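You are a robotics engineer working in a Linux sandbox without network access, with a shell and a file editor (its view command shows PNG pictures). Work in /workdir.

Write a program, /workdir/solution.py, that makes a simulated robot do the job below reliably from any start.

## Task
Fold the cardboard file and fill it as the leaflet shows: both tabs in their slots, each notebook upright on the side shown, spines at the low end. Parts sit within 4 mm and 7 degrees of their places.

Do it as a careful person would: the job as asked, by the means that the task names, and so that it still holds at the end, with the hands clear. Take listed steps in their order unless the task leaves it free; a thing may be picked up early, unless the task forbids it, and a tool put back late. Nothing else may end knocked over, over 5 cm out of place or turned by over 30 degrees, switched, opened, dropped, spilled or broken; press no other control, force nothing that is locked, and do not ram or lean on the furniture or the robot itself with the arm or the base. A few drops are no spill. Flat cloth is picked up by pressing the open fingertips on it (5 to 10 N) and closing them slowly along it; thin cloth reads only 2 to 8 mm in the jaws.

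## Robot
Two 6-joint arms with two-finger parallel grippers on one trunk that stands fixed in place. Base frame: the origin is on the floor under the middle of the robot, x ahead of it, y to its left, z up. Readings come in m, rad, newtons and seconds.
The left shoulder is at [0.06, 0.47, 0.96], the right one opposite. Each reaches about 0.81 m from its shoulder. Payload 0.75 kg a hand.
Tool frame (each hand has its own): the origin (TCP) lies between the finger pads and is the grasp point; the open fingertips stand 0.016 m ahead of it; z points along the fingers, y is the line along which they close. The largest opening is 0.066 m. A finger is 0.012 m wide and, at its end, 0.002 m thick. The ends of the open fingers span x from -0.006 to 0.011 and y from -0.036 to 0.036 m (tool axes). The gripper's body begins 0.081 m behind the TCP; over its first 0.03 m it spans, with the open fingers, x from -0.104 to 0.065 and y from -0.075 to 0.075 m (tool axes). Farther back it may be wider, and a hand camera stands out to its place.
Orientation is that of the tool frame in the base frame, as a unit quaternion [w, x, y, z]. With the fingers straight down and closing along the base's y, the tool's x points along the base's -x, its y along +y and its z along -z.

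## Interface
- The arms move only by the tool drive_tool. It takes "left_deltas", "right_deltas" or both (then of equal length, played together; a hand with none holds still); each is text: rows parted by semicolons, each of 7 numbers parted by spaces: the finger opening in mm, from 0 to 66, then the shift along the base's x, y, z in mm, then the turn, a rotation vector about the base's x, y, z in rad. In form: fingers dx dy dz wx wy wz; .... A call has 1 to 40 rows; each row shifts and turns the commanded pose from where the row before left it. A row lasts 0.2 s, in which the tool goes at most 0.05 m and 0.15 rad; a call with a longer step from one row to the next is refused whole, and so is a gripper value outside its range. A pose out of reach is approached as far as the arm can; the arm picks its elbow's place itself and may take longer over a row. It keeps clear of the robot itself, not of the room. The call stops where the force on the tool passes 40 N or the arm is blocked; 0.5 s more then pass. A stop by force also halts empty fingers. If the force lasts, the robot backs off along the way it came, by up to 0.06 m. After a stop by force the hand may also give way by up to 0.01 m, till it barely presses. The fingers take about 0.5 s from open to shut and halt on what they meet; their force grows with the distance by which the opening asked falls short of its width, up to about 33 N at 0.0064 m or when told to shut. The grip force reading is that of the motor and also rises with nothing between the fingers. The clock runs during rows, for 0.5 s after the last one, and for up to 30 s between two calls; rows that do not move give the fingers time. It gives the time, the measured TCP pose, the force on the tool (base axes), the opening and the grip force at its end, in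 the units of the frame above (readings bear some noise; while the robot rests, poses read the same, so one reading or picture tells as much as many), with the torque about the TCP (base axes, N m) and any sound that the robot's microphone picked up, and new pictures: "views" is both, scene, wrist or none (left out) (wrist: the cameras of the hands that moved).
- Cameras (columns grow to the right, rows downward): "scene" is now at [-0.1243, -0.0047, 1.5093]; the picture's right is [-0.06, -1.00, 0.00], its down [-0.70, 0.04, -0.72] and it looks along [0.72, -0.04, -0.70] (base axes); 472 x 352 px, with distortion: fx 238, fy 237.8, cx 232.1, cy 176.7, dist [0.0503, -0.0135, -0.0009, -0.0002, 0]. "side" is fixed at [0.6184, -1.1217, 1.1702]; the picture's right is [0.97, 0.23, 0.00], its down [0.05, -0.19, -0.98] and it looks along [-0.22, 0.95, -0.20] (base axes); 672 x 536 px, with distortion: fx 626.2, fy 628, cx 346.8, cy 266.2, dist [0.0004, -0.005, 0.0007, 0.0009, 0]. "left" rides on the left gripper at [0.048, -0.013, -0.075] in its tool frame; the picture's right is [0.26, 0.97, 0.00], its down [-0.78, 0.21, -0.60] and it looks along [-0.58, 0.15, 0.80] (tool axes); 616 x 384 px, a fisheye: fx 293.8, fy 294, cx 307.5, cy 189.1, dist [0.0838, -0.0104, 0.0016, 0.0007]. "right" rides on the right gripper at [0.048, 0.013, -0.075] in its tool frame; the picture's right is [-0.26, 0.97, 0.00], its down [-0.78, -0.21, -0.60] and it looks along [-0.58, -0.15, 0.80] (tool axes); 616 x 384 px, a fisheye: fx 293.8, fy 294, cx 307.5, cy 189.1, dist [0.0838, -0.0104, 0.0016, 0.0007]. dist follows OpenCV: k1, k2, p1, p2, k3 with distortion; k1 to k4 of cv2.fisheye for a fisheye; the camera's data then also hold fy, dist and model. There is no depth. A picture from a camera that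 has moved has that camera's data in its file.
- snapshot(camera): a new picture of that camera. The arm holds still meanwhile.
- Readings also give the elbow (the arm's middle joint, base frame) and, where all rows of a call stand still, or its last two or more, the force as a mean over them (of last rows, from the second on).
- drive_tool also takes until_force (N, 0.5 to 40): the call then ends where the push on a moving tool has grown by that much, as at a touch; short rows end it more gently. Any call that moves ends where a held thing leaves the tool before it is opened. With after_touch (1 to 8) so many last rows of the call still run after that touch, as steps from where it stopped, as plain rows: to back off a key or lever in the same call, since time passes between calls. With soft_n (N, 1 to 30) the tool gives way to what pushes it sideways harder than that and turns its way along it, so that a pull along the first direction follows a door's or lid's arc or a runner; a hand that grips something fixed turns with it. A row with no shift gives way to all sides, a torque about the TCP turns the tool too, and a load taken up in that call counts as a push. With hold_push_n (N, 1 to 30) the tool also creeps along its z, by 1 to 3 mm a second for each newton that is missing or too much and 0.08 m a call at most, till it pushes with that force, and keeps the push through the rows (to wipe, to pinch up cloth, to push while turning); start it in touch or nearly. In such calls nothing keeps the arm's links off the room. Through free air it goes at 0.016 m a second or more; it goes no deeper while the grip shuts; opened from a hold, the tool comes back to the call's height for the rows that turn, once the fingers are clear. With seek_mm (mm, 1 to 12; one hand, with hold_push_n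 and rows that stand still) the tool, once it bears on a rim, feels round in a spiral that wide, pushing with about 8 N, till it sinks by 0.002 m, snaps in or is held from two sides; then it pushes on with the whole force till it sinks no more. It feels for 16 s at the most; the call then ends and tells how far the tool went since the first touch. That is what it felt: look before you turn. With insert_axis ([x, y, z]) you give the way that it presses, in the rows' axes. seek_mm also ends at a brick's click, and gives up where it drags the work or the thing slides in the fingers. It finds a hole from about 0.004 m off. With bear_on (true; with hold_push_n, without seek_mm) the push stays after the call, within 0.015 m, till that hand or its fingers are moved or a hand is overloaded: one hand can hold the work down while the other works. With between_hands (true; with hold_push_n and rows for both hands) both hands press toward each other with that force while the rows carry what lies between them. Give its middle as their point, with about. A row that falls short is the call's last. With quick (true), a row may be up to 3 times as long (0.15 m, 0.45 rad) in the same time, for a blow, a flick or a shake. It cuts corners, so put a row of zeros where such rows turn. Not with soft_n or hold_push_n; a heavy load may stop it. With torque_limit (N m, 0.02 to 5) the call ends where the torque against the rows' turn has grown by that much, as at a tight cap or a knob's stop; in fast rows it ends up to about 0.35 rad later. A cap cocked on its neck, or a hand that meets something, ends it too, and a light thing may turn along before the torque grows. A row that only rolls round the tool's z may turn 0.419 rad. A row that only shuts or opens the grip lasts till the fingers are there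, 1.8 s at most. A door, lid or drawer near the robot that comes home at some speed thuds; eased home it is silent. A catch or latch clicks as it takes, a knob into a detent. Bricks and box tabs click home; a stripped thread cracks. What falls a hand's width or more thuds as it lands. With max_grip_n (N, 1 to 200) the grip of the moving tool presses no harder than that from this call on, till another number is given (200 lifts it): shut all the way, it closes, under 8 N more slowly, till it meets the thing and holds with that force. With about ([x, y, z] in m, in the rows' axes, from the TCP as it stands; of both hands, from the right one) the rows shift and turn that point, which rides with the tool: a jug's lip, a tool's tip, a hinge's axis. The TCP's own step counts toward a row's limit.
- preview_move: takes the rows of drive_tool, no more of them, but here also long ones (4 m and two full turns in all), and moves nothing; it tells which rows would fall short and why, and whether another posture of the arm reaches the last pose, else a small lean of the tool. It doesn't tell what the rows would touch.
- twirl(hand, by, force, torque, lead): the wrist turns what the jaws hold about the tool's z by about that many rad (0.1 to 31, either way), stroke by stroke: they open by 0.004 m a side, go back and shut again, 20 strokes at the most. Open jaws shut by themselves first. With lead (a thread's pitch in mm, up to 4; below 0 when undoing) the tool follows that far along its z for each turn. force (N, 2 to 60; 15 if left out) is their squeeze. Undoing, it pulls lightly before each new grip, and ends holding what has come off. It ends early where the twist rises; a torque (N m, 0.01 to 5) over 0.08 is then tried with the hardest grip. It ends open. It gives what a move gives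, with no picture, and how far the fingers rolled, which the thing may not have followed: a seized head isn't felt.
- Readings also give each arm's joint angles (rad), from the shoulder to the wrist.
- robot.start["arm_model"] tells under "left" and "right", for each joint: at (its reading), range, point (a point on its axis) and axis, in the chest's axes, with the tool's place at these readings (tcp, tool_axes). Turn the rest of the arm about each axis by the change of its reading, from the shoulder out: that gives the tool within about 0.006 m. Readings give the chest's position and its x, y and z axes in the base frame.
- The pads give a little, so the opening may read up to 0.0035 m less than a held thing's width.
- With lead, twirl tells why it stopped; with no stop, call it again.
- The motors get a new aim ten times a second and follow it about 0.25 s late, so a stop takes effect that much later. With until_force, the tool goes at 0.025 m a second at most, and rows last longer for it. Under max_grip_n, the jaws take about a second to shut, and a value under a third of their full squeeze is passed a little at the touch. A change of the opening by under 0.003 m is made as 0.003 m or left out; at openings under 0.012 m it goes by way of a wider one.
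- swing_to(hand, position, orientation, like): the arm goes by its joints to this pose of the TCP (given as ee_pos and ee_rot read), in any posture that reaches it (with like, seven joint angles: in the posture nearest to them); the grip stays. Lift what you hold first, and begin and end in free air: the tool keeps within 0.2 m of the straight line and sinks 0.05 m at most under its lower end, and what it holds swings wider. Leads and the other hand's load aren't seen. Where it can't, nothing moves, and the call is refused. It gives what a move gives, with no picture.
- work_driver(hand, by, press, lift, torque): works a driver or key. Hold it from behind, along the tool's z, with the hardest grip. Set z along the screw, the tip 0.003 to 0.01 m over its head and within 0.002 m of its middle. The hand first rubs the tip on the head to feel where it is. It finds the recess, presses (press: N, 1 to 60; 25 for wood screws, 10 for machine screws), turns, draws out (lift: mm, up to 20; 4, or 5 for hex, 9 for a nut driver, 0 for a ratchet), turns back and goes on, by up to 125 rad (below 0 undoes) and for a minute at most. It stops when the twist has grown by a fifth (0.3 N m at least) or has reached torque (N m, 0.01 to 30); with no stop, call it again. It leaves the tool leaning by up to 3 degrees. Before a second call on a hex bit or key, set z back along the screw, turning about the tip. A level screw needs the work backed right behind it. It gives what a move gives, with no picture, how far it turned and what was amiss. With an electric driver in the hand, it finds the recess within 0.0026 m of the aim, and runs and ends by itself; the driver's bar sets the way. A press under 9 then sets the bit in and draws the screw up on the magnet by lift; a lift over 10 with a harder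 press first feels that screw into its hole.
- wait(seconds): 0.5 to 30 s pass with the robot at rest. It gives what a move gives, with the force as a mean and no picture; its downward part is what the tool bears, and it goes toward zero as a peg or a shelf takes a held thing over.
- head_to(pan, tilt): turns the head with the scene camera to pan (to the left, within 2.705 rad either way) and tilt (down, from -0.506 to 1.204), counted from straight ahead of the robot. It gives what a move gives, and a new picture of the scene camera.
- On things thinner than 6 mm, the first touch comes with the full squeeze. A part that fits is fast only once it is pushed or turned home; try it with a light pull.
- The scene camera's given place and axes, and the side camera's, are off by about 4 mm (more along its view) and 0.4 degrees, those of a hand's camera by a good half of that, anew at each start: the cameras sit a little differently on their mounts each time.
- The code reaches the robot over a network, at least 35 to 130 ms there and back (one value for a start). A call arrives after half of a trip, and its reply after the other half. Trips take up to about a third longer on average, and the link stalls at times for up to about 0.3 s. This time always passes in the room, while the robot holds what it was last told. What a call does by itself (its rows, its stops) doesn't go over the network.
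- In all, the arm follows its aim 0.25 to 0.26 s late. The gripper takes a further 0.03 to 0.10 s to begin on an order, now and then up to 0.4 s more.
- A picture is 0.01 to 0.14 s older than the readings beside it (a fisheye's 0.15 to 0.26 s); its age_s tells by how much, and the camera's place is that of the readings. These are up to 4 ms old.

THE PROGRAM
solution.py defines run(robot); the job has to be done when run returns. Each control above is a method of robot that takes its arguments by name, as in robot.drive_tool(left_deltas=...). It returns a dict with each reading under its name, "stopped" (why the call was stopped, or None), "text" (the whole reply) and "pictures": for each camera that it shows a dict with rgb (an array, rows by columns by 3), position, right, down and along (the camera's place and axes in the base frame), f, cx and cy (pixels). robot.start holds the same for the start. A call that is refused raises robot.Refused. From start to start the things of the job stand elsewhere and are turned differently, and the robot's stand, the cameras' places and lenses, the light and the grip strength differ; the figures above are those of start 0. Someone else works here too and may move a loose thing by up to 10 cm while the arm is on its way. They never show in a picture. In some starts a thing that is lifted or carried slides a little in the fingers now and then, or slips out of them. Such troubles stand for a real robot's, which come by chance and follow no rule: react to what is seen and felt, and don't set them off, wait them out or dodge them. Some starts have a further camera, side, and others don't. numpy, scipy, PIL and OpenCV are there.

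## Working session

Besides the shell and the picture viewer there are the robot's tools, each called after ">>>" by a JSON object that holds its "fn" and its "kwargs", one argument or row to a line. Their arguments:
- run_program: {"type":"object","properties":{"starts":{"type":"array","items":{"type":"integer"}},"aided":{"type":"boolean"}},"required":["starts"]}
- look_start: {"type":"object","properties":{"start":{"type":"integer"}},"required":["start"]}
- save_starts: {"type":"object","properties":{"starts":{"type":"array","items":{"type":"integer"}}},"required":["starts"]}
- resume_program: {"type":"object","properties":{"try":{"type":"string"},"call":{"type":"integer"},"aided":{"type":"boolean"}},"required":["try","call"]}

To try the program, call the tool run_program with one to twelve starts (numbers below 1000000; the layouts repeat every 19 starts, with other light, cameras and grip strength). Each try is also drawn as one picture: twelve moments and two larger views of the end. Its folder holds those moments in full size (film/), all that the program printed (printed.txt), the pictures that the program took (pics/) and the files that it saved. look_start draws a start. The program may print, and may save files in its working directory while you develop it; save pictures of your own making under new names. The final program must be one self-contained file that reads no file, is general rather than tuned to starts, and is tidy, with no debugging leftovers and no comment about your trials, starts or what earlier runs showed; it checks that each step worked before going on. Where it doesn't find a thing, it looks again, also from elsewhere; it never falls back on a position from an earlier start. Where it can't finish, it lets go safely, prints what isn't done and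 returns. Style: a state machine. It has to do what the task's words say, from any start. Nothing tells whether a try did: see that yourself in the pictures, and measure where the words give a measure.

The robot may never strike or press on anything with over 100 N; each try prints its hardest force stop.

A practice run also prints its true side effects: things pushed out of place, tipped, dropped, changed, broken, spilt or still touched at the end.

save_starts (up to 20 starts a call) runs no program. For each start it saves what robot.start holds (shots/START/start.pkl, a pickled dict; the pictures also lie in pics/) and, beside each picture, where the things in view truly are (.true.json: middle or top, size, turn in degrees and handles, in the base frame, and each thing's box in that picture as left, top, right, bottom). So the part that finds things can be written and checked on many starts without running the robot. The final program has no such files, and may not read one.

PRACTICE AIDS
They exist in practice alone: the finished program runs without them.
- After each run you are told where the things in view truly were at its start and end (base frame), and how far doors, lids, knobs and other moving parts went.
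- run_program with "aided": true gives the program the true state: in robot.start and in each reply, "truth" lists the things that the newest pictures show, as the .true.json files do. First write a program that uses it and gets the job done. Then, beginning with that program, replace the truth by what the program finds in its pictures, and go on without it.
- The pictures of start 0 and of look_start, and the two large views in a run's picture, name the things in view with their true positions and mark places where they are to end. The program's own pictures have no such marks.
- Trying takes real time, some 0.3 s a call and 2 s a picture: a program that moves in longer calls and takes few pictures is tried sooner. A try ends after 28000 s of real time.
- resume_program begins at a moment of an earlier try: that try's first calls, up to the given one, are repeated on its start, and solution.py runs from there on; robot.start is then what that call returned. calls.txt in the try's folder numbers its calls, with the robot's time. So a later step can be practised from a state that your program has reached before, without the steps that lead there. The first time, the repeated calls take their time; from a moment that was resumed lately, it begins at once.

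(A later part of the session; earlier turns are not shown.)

View /workdir/dev/a.png

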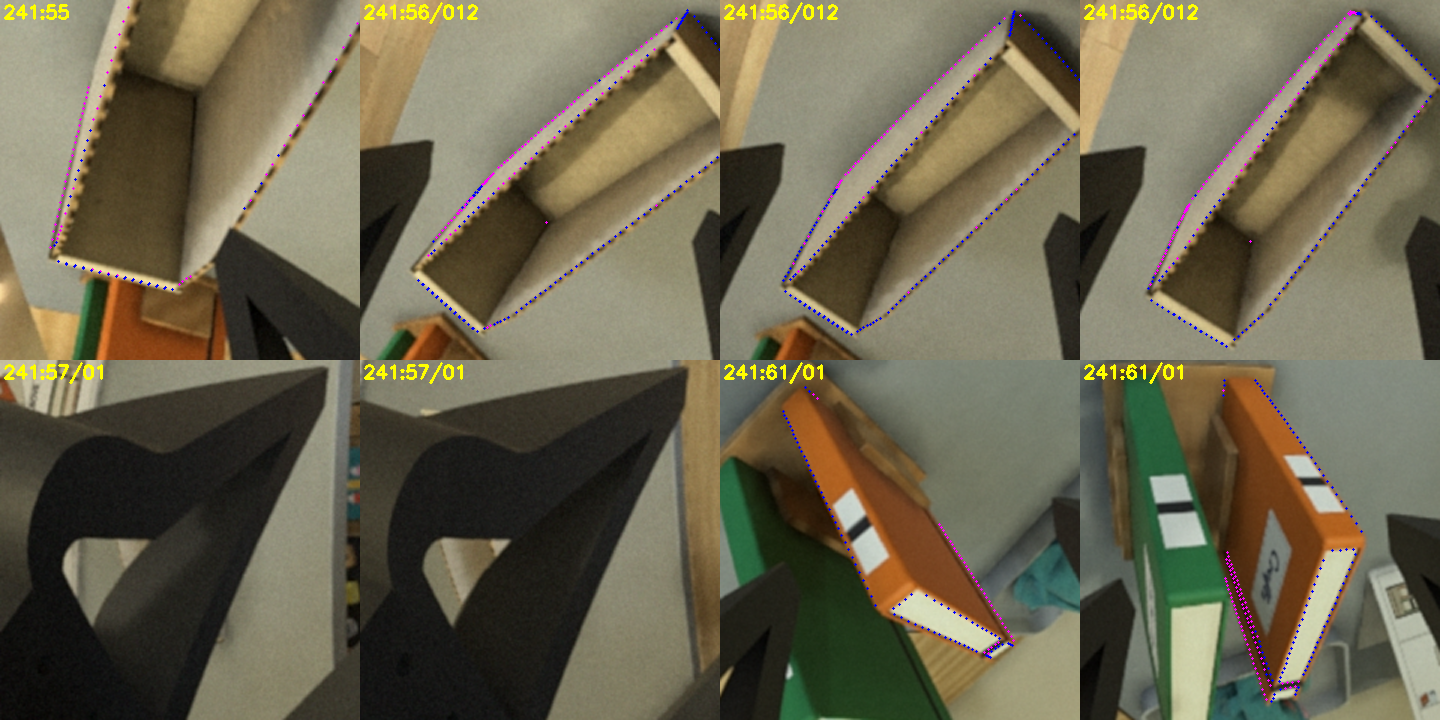

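```bash
cd /workdir; wc -l src/*.py; cat src/40_view.py src/45_fit.py
```

```text
   128 src/10_base.py
    66 src/20_kin.py
   178 src/30_card.py
   197 src/40_view.py
   105 src/45_fit.py
   135 src/50_room.py
   202 src/55_arm.py
   108 src/57_cal.py
   405 src/60_moves.py
   165 src/65_books.py
   133 src/68_survey.py
   121 src/70_plan.py
   124 src/75_eyes.py
   284 src/80_job.py
  2351 total

# ---------------------------------------------------------------- pictures

OPEN_FINGERS = [np.array([(0, 108), (224, 88), (230, 130), (128, 384), (0, 384)]),
                np.array([(376, 165), (396, 136), (505, 208), (616, 242), (616, 384), (406, 384)])]


def camera_place(picture):
    axes = np.array([picture['right'], picture['down'], picture['along']]).T
    return pose(axes, 1000 * np.array(picture['position']))


def free_of_fingers(side):
    mask = np.ones((384, 616), np.uint8)
    cv2.fillPoly(mask, OPEN_FINGERS, 0)
    return mask if side == 'left' else mask[:, ::-1]


class View:
    """A picture as maps of brightness and colour, with the place of its camera."""

    def __init__(self, picture, place, usable=None):
        self.lens, self.place, self.rgb = picture, place, picture['rgb']
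        red, green, blue = np.moveaxis(np.log(self.rgb.astype(np.float32) + 10), 2, 0)
        self.light, self.blue = gaussian_filter((red + green + blue) / 3, 0.6), gaussian_filter(blue, 0.6)
        self.redness, self.yellowness = gaussian_filter(red - green, 0.8), gaussian_filter(green - blue, 0.8)
        self.warmth = 0.7 * self.redness + self.yellowness
        self.usable = np.ones(self.light.shape, np.uint8) if usable is None else usable
        self.card, self.boxes = np.ones_like(self.light), []

    def balance(self, middle):
        """Take the table round some point for grey. What is a little warmer, or too bright to tell, may be card."""
        pixels = self.project(np.insert(middle + grid(*[np.arange(-300, 301, 10)] * 2), 2, TABLE, 1))
        pixels = pixels[self.shows(pixels)]
        if len(pixels) > 20:
            grey = pixels[np.argsort(self.read(self.warmth, pixels))[len(pixels) // 4:len(pixels) * 9 // 20]]
            for image in (self.redness, self.yellowness, self.warmth):
                image -= np.median(self.read(image, grey))
            self.card = np.clip((self.warmth - 0.02) / 0.05, self.rgb.max(2) > 247, 1) * (self.redness < 0.33)
            self.warmth = np.minimum(self.warmth, 0.33)
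        return self

    def but(self, **changes):
        other = copy(self)
        vars(other).update(changes)
        return other

    def seeing(self, image):
        """The same view for an outline inside which some map is higher than outside."""
        return self.but(light=np.zeros_like(image), warmth=image / 1.5, card=np.ones_like(image))

    def trace(self, outline, *what):
        """An outline as it is from here, less what this view's boxes hide of it."""
        edge = outline(*what, self.eye)
        for frame, half in self.boxes:
            start, end = carry(inverse(frame), edge.points), carry(inverse(frame), self.eye)
            t = (np.array([3 - half, half - 3])[:, None] - start) / (end - start + 1e-9)
            edge = edge.only(np.maximum(t.min(0).max(1), 0) > np.minimum(t.max(0).min(1), 1))
        return edge

    @property
    def eye(self):
        return self.place[:3, 3]

    def project(self, points):
        return self.pixels((points - self.eye) @ self.place[:3, :3])

    def pixels(self, q):
        k, ahead = self.lens['dist'], np.maximum(q[..., 2], 1e-3)
        if self.lens['model'] == 'fisheye':
            r = np.maximum(np.hypot(q[..., 0], q[..., 1]), 1e-9)
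            t = np.minimum(np.arctan2(r, q[..., 2]), 1.5)
            scale = t * np.polyval([k[3], k[2], k[1], k[0], 1], t * t) / r
            x, y = q[..., 0] * scale, q[..., 1] * scale
        else:
            a, b = np.clip(q[..., 0] / ahead, -2, 2), np.clip(q[..., 1] / ahead, -2, 2)
            r2 = a * a + b * b
            scale = np.polyval([k[4], k[1], k[0], 1], np.minimum(r2, 3))
            x = a * scale + 2 * k[2] * a * b + k[3] * (r2 + 2 * a * a)
            y = b * scale + k[2] * (r2 + 2 * b * b) + 2 * k[3] * a * b
        return np.stack([self.lens['f'] * x + self.lens['cx'], self.lens['fy'] * y + self.lens['cy']], -1)

    def shows(self, pixels):
        return self.read(self.usable, pixels, 0) > 0

    @staticmethod
    def read(image, pixels, order=1):
        return map_coordinates(image, [pixels[..., 1], pixels[..., 0]], order=order)

    def pixel_size(self, points):
        return np.linalg.norm(points - self.eye, axis=-1) / self.lens['f']

    def profiles(self, edge, offsets):
        """The pixels on lines across the edge, at offsets of about so many pixels."""
        middle = self.project(edge.points)
        step = self.project(edge.points + edge.across * self.pixel_size(edge.points)[:, None]) - middle
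        return middle[:, None] + offsets[..., None] * step[:, None]

    @staticmethod
    def strength(light, warmth, outer):
        """How much drops in light and warmth look like an edge of the card, from 0 to 1."""
        drop = np.where(outer, np.maximum(light + 1.5 * warmth, 0.5 * abs(light) + np.minimum(warmth, 0)), abs(light))
        return np.tanh(np.maximum(drop, 0) / 0.25)

    def evidence(self, edge, frames, width):
        """For each frame that may carry an outline, what speaks for each of its points within a width."""
        inside, outside = (self.project(carry(frames, edge.points + k * width * edge.across)) for k in (-1, 1))
        light, warmth = (self.read(image, inside) - self.read(image, outside) for image in (self.light, self.warmth))
        merit = (self.strength(light, warmth, edge.outer) + 0.2) * self.read(self.card, inside, 0) - 0.6
        return merit * np.where(edge.outer, 1, 0.5) * self.shows(inside) * self.shows(outside)

    def find_edges(self, edge, reach):
        """How many pixels farther out the picture has each edge point, and how strongly (nan if out of sight)."""
        offsets = np.arange(-reach - 1.25, reach + 1.26, 0.25)
        pixels = self.profiles(edge, offsets)
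        rims = self.profiles(edge, offsets + (edge.rim / self.pixel_size(edge.points))[:, None])
        lines = self.read(self.light, pixels), self.read(self.warmth, rims)
        strength = self.strength(*[line[:, :-10] - line[:, 10:] for line in lines], edge.outer[:, None])
        strength *= 0.2 + 0.8 * self.read(self.card, self.profiles(edge, offsets[5:-5] - 2.5), 0)
        best = (strength * (1 - 0.15 * (offsets[5:-5] / reach) ** 2)).argmax(1)
        peak = strength[np.arange(len(best)), best] * (best > 0) * (best < strength.shape[1] - 1)
        return offsets[5:-5][best], np.where(self.shows(pixels).all(1), peak, np.nan)

    def slopes(self, edge, frame):
        """How many pixels each edge point moves for a twist about a frame."""
        axes = frame[:3, :3]
        return np.hstack([edge.across @ axes, turning(edge, axes.T, frame[:3, 3])]) / self.pixel_size(edge.points)[:, None]


def straight_edges(lines, frame, eye, spacing):
    """The contour of some lines in a frame; each is given by its ends and a direction that leads out."""
    points, across = [], []
    for a, b, out in lines:
        a, b = carry(frame, [a, b])
        normal = np.cross(b - a, unit((a + b) / 2 - eye))
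        n, normal = max(3, int(np.linalg.norm(normal) / spacing)), unit(normal)
        points.extend(a + (np.arange(n)[:, None] + 1) / (n + 1) * (b - a))
        across.extend([normal * np.sign(normal @ frame[:3, :3] @ out)] * n)
    none = np.zeros(len(points), int)
    return Contour(np.array(points), np.array(across), none, none, none == 0)


def search_spots(merit, middle, reach, turn):
    """Spots round a middle one, the best first; their merit is asked for in ever finer steps."""
    steps = (16, 8, 4, 2) if reach > 50 else (8, 4, 2)
    offsets, turns = np.arange(-reach, reach + 1, steps[0]), np.arange(-turn, turn + 1, steps[0] * 3 / 8)
    spots = middle + grid(offsets, offsets, turns)
    for step in steps:
        if step < steps[0]:
            spots = (spots[:200, None] + step / 2 * grid((-1, 1), (-1, 1), (-3 / 8, 3 / 8))).reshape(-1, 3)
        merits = [merit(some, step) for some in np.array_split(spots, 1 + len(spots) // 3000)]
        spots = spots[np.argsort(-np.concatenate(merits))]
    return spots


def match_outline(views, outline, spot, reach, turn):
    """Where an outline fits, the best first; it is given for its thing at one spot, as a function of the eye."""
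    def merit(spots, step):
        frames = on_table(spots) @ inverse(on_table(spot))
        return sum(view.evidence(edge.only(np.flatnonzero(edge.outer)[::sparse * step // 8 + 1]), frames,
                                 0.75 * step + 1.5).sum(1) for view, edge in zip(views, edges))

    edges = [view.trace(outline) for view in views]
    sparse = max(len(edge.points) for edge in edges) // 120
    return search_spots(merit, spot, reach, turn)


def robust_step(slopes, misses, spread, scale, away=0):
    """The change that best explains the misses, of figures that are so far away from what was expected."""
    step = np.zeros(len(spread))
    for _ in range(6):
        weighted = slopes.T / (1 + ((misses - slopes @ step) / scale) ** 2)
        step = np.linalg.solve(weighted @ slopes + np.diag(spread ** -2.0), weighted @ misses - away / spread ** 2)
    return step


def snap(views, outline, frame, spread, reaches=(8, 6, 4, 3, 3)):
    """Draw a rigid outline onto the edges in the pictures, by a twist about a frame.

    Gives where that takes the frame, the slopes of the points that then fit, and their share of those in sight.
    """
    change = np.zeros(6)
    for reach in reaches:
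        found = []
        for view in views:
            view = view.but(place=frame @ inverse(frame @ twist(change)) @ view.place)
            edge = view.trace(outline)
            found.append((view.slopes(edge, frame), *view.find_edges(edge, reach)))
        slopes, misses, peaks = map(np.concatenate, zip(*found))
        change += robust_step(slopes[peaks > 0.25], misses[peaks > 0.25], spread, max(0.5, reach / 6), change)
    good = (peaks > 0.25) & (abs(misses) < 1.3)
    return frame @ twist(change), slopes[good], good.sum() / max(np.isfinite(peaks).sum(), 30)


def freedom(mm, degrees):
    return np.r_[np.broadcast_to(mm, 3), np.radians(np.broadcast_to(degrees, 3))]



# -------------------------------------------------------- finding the file

def support(views, state):
    """For each panel, how many of its edge points the pictures should show, and how many of them they do."""
    counts = np.zeros((2, len(PANELS)))
    for view in views:
        edge = view.trace(contour, state)
        peaks = view.find_edges(edge, 2.5)[1]
        weights = np.where(edge.outer, 1, 0.5) * np.isfinite(peaks)
        counts += [np.bincount(edge.panel, w, len(PANELS)) for w in (weights, weights * np.clip(np.nan_to_num(peaks) / 0.5, 0, 1))]
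    return counts


def borne_out(views, state):
    shown, found = support(views, state).sum(1)
    return found / max(shown, 100)


def likely_states(views, state, reach, turn):
    """The state with the file moved to the two different spots where its outline fits best."""
    spots = match_outline(views, partial(contour, state), state[:3], reach, turn)
    return [np.r_[spot, state[3:]] for spot in (spots[0], *spots[spot_distance(spots, spots[0]) > 20][:1])]


def bent(state, name, angle):
    """The state with one crease at an angle; the two at the top of a wall count as one."""
    if name[0] != 'top':
        return altered(state, {name: angle})
    top = min(0.9 * angle, 85)
    return altered(state, {name: top, ('inner', name[1]): angle - top})


def search_crease(views, state, name, likely):
    """Turn one crease to where the pictures bear its panels out best, with a liking for some angles."""
    panel, hanging = PANELS[name], MOVED_BY[:, SLOT[name] - 3]
    own = hanging if name[0] == 'top' else np.arange(len(PANELS)) == NUMBER[name]
    fine, angles, merits = np.arange(-10, 10, 4 if name[0] == 'ear' else 1), [], []
    for angle in range(5, 180 if name[0] == 'top' else 90, 20):
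        trial, merit = bent(state, name, angle), np.zeros((len(fine), len(PANELS)))
        parent = panel_frames(trial)[NUMBER[panel.parent]]
        turns = parent @ hinge(panel.point, panel.axis, fine) @ inverse(parent)
        for view in views:
            edge = view.trace(contour, trial)
            for part, frames in ((edge.only(hanging[edge.panel]), turns), (edge.only(~hanging[edge.panel]), HERE)):
                merit += view.evidence(part, frames, 3) @ np.eye(len(PANELS))[part.panel]
        angles.extend(angle + fine)
        merits.extend(merit[:, own | ~hanging].sum(1) + np.maximum(merit[:, hanging & ~own].sum(1), 0))
    strange = np.minimum(abs(np.subtract.outer(angles, likely)).min(1) / 20, 4 if name[0] == 'ear' else 2)
    return angles[np.argmax(merits - 6 * strange)]


def refine(views, state, spread, reaches=(6, 4, 3, 3)):
    """Draw the outline onto the edges in the pictures. Gives the state and how doubtful each figure of it stays."""
    start = state
    for reach in reaches:
        slopes, misses = [], []
        for view in views:
            edge = view.trace(contour, state)
            miss, peaks = view.find_edges(edge, reach)
            weights = np.where(peaks > 0.25, np.where(edge.outer, 1, 0.6), 0)
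            slopes.append(state_slopes(state, edge) * (weights / view.pixel_size(edge.points))[:, None])
            misses.append(miss * weights)
        slopes = np.vstack(slopes) / 2
        state = state + robust_step(slopes, np.concatenate(misses) / 2, spread, max(0.5, reach / 6), state - start)
    return state, np.sqrt(np.diag(np.linalg.inv(slopes.T @ slopes + np.diag(spread ** -2.0))))


LOOSE, RIGID = np.array([6, 6, 3] + [6] * 12), np.array([6, 6, 3] + [0.001] * 12)


def locked(state):
    """The state as latched walls allow it, and how free each of its figures is."""
    spread, squared = LOOSE.copy(), max(state[SLOT['side', s]] for s in (FIRST, SECOND)) > 80
    for e in (LOW, TALL):
        if latched(state, e):
            outer, ears = 90 if squared else 86, [('ear', s, e) for s in (FIRST, SECOND)]
            angles = {('outer', e): outer, ('top', e): 89, ('inner', e): 90, **dict.fromkeys(ears, outer - 0.5)}
            state, spread = altered(state, angles), altered(spread, dict.fromkeys(angles, 0.2 if squared else 1))
    return state, spread


def fit_file(views, guesses, reach, turn):
    """The state that the pictures show, how doubtful its figures are, and the share of its outline that they bear out."""
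    def crease(state, name):
        return state[SLOT[name]] + (state[SLOT['inner', name[1]]] if name[0] == 'top' else 0)

    def merit(state):
        shown, found = support(views, state).sum(1)
        strange = sum(min(min(abs(crease(state, name) - crease(guess, name)) for guess in guesses) / 20, 3) for name in creases)
        return found - 0.7 * shown - 2 * strange

    creases = [name for name in SLOT if name[0] != 'inner']
    starts = [refine(views, start, LOOSE)[0] for guess in guesses for start in likely_states(views, guess, reach, turn)]
    state = max(starts, key=merit)
    for name in creases:
        likely = [crease(guess, name) for guess in guesses]
        shown, found = support(views, state)[:, MOVED_BY[:, SLOT[name] - 3]].sum(1)
        if np.ptp(likely) > 4 or found < 0.85 * shown:
            angle = search_crease(views, state, name, likely)
            if abs(angle - crease(state, name)) > 3:
                state = max(state, refine(views, bent(state, name, angle), LOOSE, (4, 3))[0], key=merit)
    state, doubt = refine(views, *locked(state), (4, 3, 2))
    return state, doubt, borne_out(views, state)
```

```bash
cd /workdir; cat src/75_eyes.py src/68_survey.py
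```

```text
# ----------------------------------------------------------------- looking

class Eyes:
    """Chooses where to look from, and tells what is there."""

    def __init__(self, robot, room):
        self.robot, self.room = robot, room
        self.chance = np.random.default_rng(0)

    def scene(self, *head):
        reply = self.robot.head_to(pan=head[0], tilt=head[1]) if head else self.robot.snapshot(camera='scene')
        picture = reply['pictures']['scene']
        return View(picture, camera_place(picture)).balance(np.array([450, 150]))

    def survey(self, elsewhere):
        """Find everything on the table with the head's camera; gives the state of the blank."""
        aside = elsewhere * self.chance.uniform(-1, 1, 2) * (0.3, 0.12)
        views = [self.scene(*np.array([pan, 0.8]) + aside) for pan in (0.6, -0.35, 0.15)][::-1]
        state = find_blank(views)
        rack, merit, _ = sight_rack(BOOKS, views[0], np.array([550, 0, 0]), 416, 180)
        leaflet, share = sight_leaflet(views, np.array([650, 200, -90]), 352, 78)
        if merit < 1 or share < 0.5:
            raise Trouble(f'the {"rack" if merit < 1 else "leaflet"} is not in sight')
        self.room.put_rack(rack, BOOKS)
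        self.room.put_leaflet(leaflet)
        map_table(self.room, views, state)
        return state

    def look_round(self):
        """Notice if the rack, with the notebooks that wait in it, or the leaflet has been moved."""
        view, waiting = self.scene(), [book for book in BOOKS if self.room.in_rack(book)]
        if waiting:
            rack, merit, before = sight_rack(waiting, view, self.room.rack, 112, 48)
            if merit > max(1, 1.5 * before):
                self.room.put_rack(rack, waiting)
        leaflet, share = sight_leaflet([view], self.room.leaflet, 112, 42)
        if share > 0.8:
            self.room.put_leaflet(leaflet)

    def sight_file(self, state, reach, turn):
        """Where the head's camera sees the file in some shape."""
        return match_outline([self.scene()], partial(contour, state), state[:3], reach, turn)[0]

    def places(self, arm, things, slopes, count, had, distances=(280, 400), steep=0.72):
        """Joint angles for looking at some points; slopes tells what a view measures."""
        candidates = viewpoints(arm, self.room, things, distances, self.chance, 60, steep)
        return most_telling(candidates, lambda joints: slopes(arm.lens.but(place=arm.camera(joints))), count, arm.goal, had)

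    @staticmethod
    def look_from(arm, places):
        views = []
        for joints in places:
            arm.travel(joints)
            views.append(arm.look())
        return views

    def file_places(self, arm, state, focus, count, had, boxes):
        """Where to look at the file from, above all at some of its panels."""
        def slopes(view):
            edge = view.but(boxes=boxes).trace(contour, state)
            shown = view.shows(view.project(edge.points))
            in_focus = (shown * focus[edge.panel]).sum() / focus[EDGE_PANEL].sum()
            return (state_slopes(state, edge) / view.pixel_size(edge.points)[:, None])[shown] * shown.mean() ** 2 * (0.1 + in_focus)

        points = each(panel_frames(state)[EDGE_PANEL], EDGE_POINTS)
        stressed = np.resize(points[focus[EDGE_PANEL]][::7], (len(points) // 10, 3))
        return self.places(arm, np.vstack([points[::7], stressed]), slopes, count, had)

    def find_file(self, arm, guesses, creases, boxes):
        """The file's state. Looks again while it is unclear, above all at some creases, or not as first guessed."""
        focus = np.array([name in creases or not creases for name in PANELS])
        watched = [0, 1, *[SLOT[name] for name in creases if name[0] not in ('top', 'inner')]]
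        expected, aim, places, views = guesses[0], guesses[0], [], []
        for count in (2, 1, 1):
            more = self.file_places(arm, aim, focus, count, places, boxes)
            places += more
            views += [view.balance(aim[:2]).but(boxes=boxes) for view in self.look_from(arm, more)]
            state, doubt, share = fit_file(views, guesses, 24, 9)
            if share < 0.8:
                state, doubt, share = max((state, doubt, share), fit_file(views, guesses, 160, 60), key=lambda fit: fit[2])
            surprising = any(fold.done(state) != fold.done(expected) for fold in FOLDS)
            if share > 0.87 and doubt[watched].max() < 3.5 and (len(views) > 2 or not surprising):
                break
            if share > 0.65:
                aim, guesses = state, [np.r_[state[:3], guess[3:]] for guess in guesses]
        if share < 0.75:
            raise Lost('the file is not where it should be')
        return state

    @staticmethod
    def still_there(view, outline, *what):
        """Whether a view shows an outline about where it was."""
        edge = view.trace(outline, *what)
        merit = view.evidence(edge.only(edge.outer), pose(origin=grid((0, -4, 4), (0, -4, 4), [0])), 4)
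        return merit.sum(1).max() >= 0.22 * np.count_nonzero(merit[0])

    @staticmethod
    def follow_file(views, state, boxes):
        """The file, in the shape that it had, as these views place it."""
        views = [view.balance(state[:2]).but(boxes=boxes) for view in views]
        state = refine(views, likely_states(views, state, 16, 6)[0], RIGID, (3, 2))[0]
        if borne_out(views, state) < 0.6:
            raise Lost('the file is not where it was')
        return state

    def find_book(self, arm, book, frame, fit=fit_book):
        """The frame of a notebook that is about where it is thought to be, and the views that show it."""
        def slopes(view):
            edge = view.but(boxes=boxes).trace(book_outline, book, frame)
            shown = view.shows(view.project(edge.points))
            return view.slopes(edge, frame)[shown] * freedom(1, 0.3) * shown.sum() / (len(shown) + 10)

        boxes, places, views = self.room.hiding(book) + arm.partner.boxes(arm.partner.target), [], []
        for count in (2, 1, 1):
            more = self.places(arm, carry(frame, outline_of(book.size)), slopes, count, places, (270, 400), 0.45)
            places += more
            views += self.look_from(arm, more)
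            in_colour = [book_view(view, book, boxes) for view in views]
            found = fit(in_colour, book, frame)
            share, weight = book_shown(in_colour, book, found)
            if share > 0.65 and weight > (15 if len(views) < 4 else 5):
                return found, views
        raise Trouble(f'the {book.name} notebook is not where it should be')


# ---------------------------------------- finding notebooks and surroundings

def colour_of(book, view):
    return np.clip(4 * np.minimum(view.redness / book.tint[0], view.yellowness / book.tint[1]) - 3.5, 0, 1)


def book_patches(book):
    """Coloured patches of a notebook in the rack: their middles, and normals as long as their areas."""
    x, y, z = book.size * (0.5, 0.5, 1)
    faces = [(grid([-x], (-y / 2, y / 2), np.arange(8, 100, 17)), -17 * y * X)]
    faces += [(grid(np.linspace(-x, x, 13)[1::2], [s * y], np.linspace(64, z, 9)[1::2]), s * x * (z - 64) / 12 * Y) for s in (-1, 1)]
    middles = np.vstack([points for points, _ in faces])
    return carry(book.slot, middles), np.vstack([np.broadcast_to(normal, points.shape) for points, normal in faces])


def book_outline(book, frame, eye):
    """The edges of the cover against the pages, the elastic and what lies behind, and of the elastic on the pages."""
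    x, y, z = book.size * (0.5, 0.5, 1)
    seen_from = carry(inverse(frame), eye)
    s, pages, elastic = np.sign(seen_from[1]), y - 2, ((x - 27.3, X), (x - 20.1, -X))
    sight = unit((seen_from[0] + x, seen_from[1], 0))
    round_spine = s * np.array([-sight[1], sight[0], 0])
    spine = np.array([4 - x, np.copysign(y - 4, round_spine[1]), 0]) + 4 * round_spine
    borders = ((7 - x, x - 27), (x - 20, x - 1))
    lines = [(spine, spine + z * Z, round_spine), *[((a, s * pages, z), (b, s * pages, z), Z - s * Y) for a, b in borders]]
    if seen_from[2] > z + 40:
        lines += [((a, -s * pages, z - 2), (b, -s * pages, z - 2), s * Y) for a, b in borders]
        lines += [((at, -pages, z - 0.5), (at, pages, z - 0.5), -out) for at, out in (*elastic, (7 - x, -X))]
    aslant = (abs(seen_from[1]) - y) / np.linalg.norm(seen_from - z / 2 * Z)
    if aslant > 0.12:
        fore = np.array([x - 1, s * (pages if seen_from[0] > x else y), 0])
        lines += [(fore, fore + z * Z, X - s * Y), ((-x, s * y, 0), (x, s * y, 0), -Z)]
    if aslant > 0.25:
        lines += [((at, s * y, 0), (at, s * y, z), out) for at, out in elastic]
    return straight_edges(lines, frame, eye, 3.5)


def book_view(view, book, boxes):
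    return view.seeing(gaussian_filter(view.rgb @ np.float32(book.mix) / 255, 0.6)).but(boxes=boxes)


def sight_rack(books, view, spot, reach, turn):
    """Where the rack stands, by the notebooks in it; and how much of their colour bears out that spot and the one given."""
    def merit(spots, _=None):
        frames, total = on_table(spots), 0
        for (middles, normals), own in zip(map(book_patches, books), colours):
            points = carry(frames, middles)
            areas = np.maximum((carry(pose(frames[:, :3, :3]), normals) * unit(view.eye - points)).sum(-1), 0)
            own, any_colour = (view.read(image, view.project(points)) for image in (own, sum(colours)))
            total += (areas * (own - 0.3 * (1 - any_colour))).sum(1)
        return total / 1000

    def outline(eye):
        return Contour(*map(np.concatenate, zip(*[book_outline(book, rough @ book.slot, eye) for book in books])))

    colours = [colour_of(book, view) for book in books]
    rough = on_table(search_spots(merit, spot, reach, turn)[0])
    boxes = [standing(rough, RACK), *[standing(rough @ book.slot, book.size) for book in books]]
    best = match_outline([view.seeing(-0.4 * view.blue).but(boxes=boxes)], outline, spot_of(rough), 24, 12)[0]
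    return best, *merit(np.array([best, spot]))


def fit_book(views, book, frame):
    """The frame of a notebook that stands near the one given."""
    spot, lift = spot_of(frame), shift(z=frame[2, 3] - TABLE)
    frame = on_table(match_outline(views, partial(book_outline, book, on_table(spot) @ lift), spot, 32, 12)[0]) @ lift
    middle = shift(z=book.size[2] / 2)
    return snap(views, partial(book_outline, book, frame), frame @ middle, freedom((6, 6, 0.3), (0.1, 0.1, 4)))[0] @ inverse(middle)


def fit_held_book(views, book, frame):
    """The same for a notebook that may have sunk in the fingers, or turned in them."""
    grip = shift(z=book.size[2] - book.depth)
    slips = pose(origin=grid(np.arange(-20, 21, 4), np.arange(-4, 5, 4), np.arange(-20, 9, 4)))
    slips = (frame @ grip @ slips[:, None] @ hinge((0, 0, 0), Y, np.arange(-20, 21, 2))).reshape(-1, 4, 4) @ inverse(frame @ grip)
    merit = sum(view.evidence(view.trace(book_outline, book, frame).only(slice(None, None, 2)), slips, 3.5).sum(1) for view in views)
    frame = slips[merit.argmax()] @ frame
    return snap(views, partial(book_outline, book, frame), frame @ grip, freedom((6, 3, 4), (0.5, 4, 0.7)))[0] @ inverse(grip)


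def book_shown(views, book, frame):
    """The share of a notebook's outline that is there, and how firmly that places it along and across."""
    _, slopes, share = snap(views, partial(book_outline, book, frame), frame, freedom(0.01, 0.01), (3,))
    return share, (slopes[:, :2] ** 2).sum(0).min()


def find_blank(views):
    """The state of the flat blank."""
    flat = np.r_[450, 150, np.zeros(13)]
    spot = match_outline(views[:1], partial(contour, flat), flat[:3], 400, 180)[0]
    spot = refine(views, np.r_[spot, flat[3:]], RIGID, (3, 2))[0][:3]
    if borne_out(views, np.r_[spot, flat[3:]]) < 0.7:
        raise Trouble('the flat blank is not in sight')
    return np.r_[spot, flat[3:]]


def sight_leaflet(views, spot, reach, turn):
    """Where the middle of the leaflet's lower edge is, and the share of its outline that the pictures bear out."""
    def outline(spot, eye):
        corners = np.array([(-1, 0, -1), (1, 0, -1), (1, 0, 1), (-1, 0, 1)]) * LEAFLET_HALF
        lines = [(a, b, a + b) for a, b in zip(corners, np.roll(corners, 1, 0))]
        return straight_edges(lines, on_table(spot) @ LEAFLET, eye, 8)

    views = [view.seeing(2 * view.light - 1.5 * view.warmth) for view in views]
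    spot = match_outline(views, partial(outline, spot), spot, reach, turn)[0]
    frame, _, share = snap(views, partial(outline, spot), on_table(spot), freedom((15, 15, 0.1), (0.1, 0.1, 4)), (3, 2))
    return spot_of(frame), share


def map_table(room, views, state):
    """Note where the table is, and put a box round each cloth or bin that lies on it."""
    cells = Room.CORNER + Room.CELL * grid(*map(range, room.bare.shape))
    points = np.insert(cells, 2, TABLE, 1)
    blank = card_distance(state, points).min(1)
    grey, cold = blank < 25, False
    for view in views:
        pixels = view.project(points)
        at_platform = view.eye + (points - view.eye) * (view.eye[2] - TABLE - 90) / (view.eye[2] - TABLE)
        shown = view.shows(pixels) & (box_distance(at_platform, *PLATFORM) > 10)
        light = view.read(view.light, pixels)
        redness, yellowness = view.read(view.redness, pixels), view.read(view.yellowness, pixels)
        dark = np.median(light[blank < 1]) - 1.1
        grey |= shown & (abs(redness) < 0.07) & (abs(yellowness) < 0.1) & (light > dark)
        cold |= shown & (redness < -0.2) & (yellowness < 0.12)
    parts, _ = label(binary_opening(grey.reshape(room.bare.shape), iterations=2))
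    table = cv2.convexHull(np.argwhere(parts == parts.flat[blank.argmin()])[:, ::-1])
    room.bare = binary_dilation(cv2.fillConvexPoly(np.zeros(parts.shape, np.uint8), table, 1), iterations=2)
    parts, count = label(binary_opening(cold.reshape(room.bare.shape) & room.bare, iterations=2))
    for i in range(count):
        middle, size, angle = cv2.minAreaRect(cells[parts.ravel() == i + 1])
        room.things['clutter', i] = on_table((*middle, angle)), np.r_[np.array(size) / 2 + 60, 60]
```

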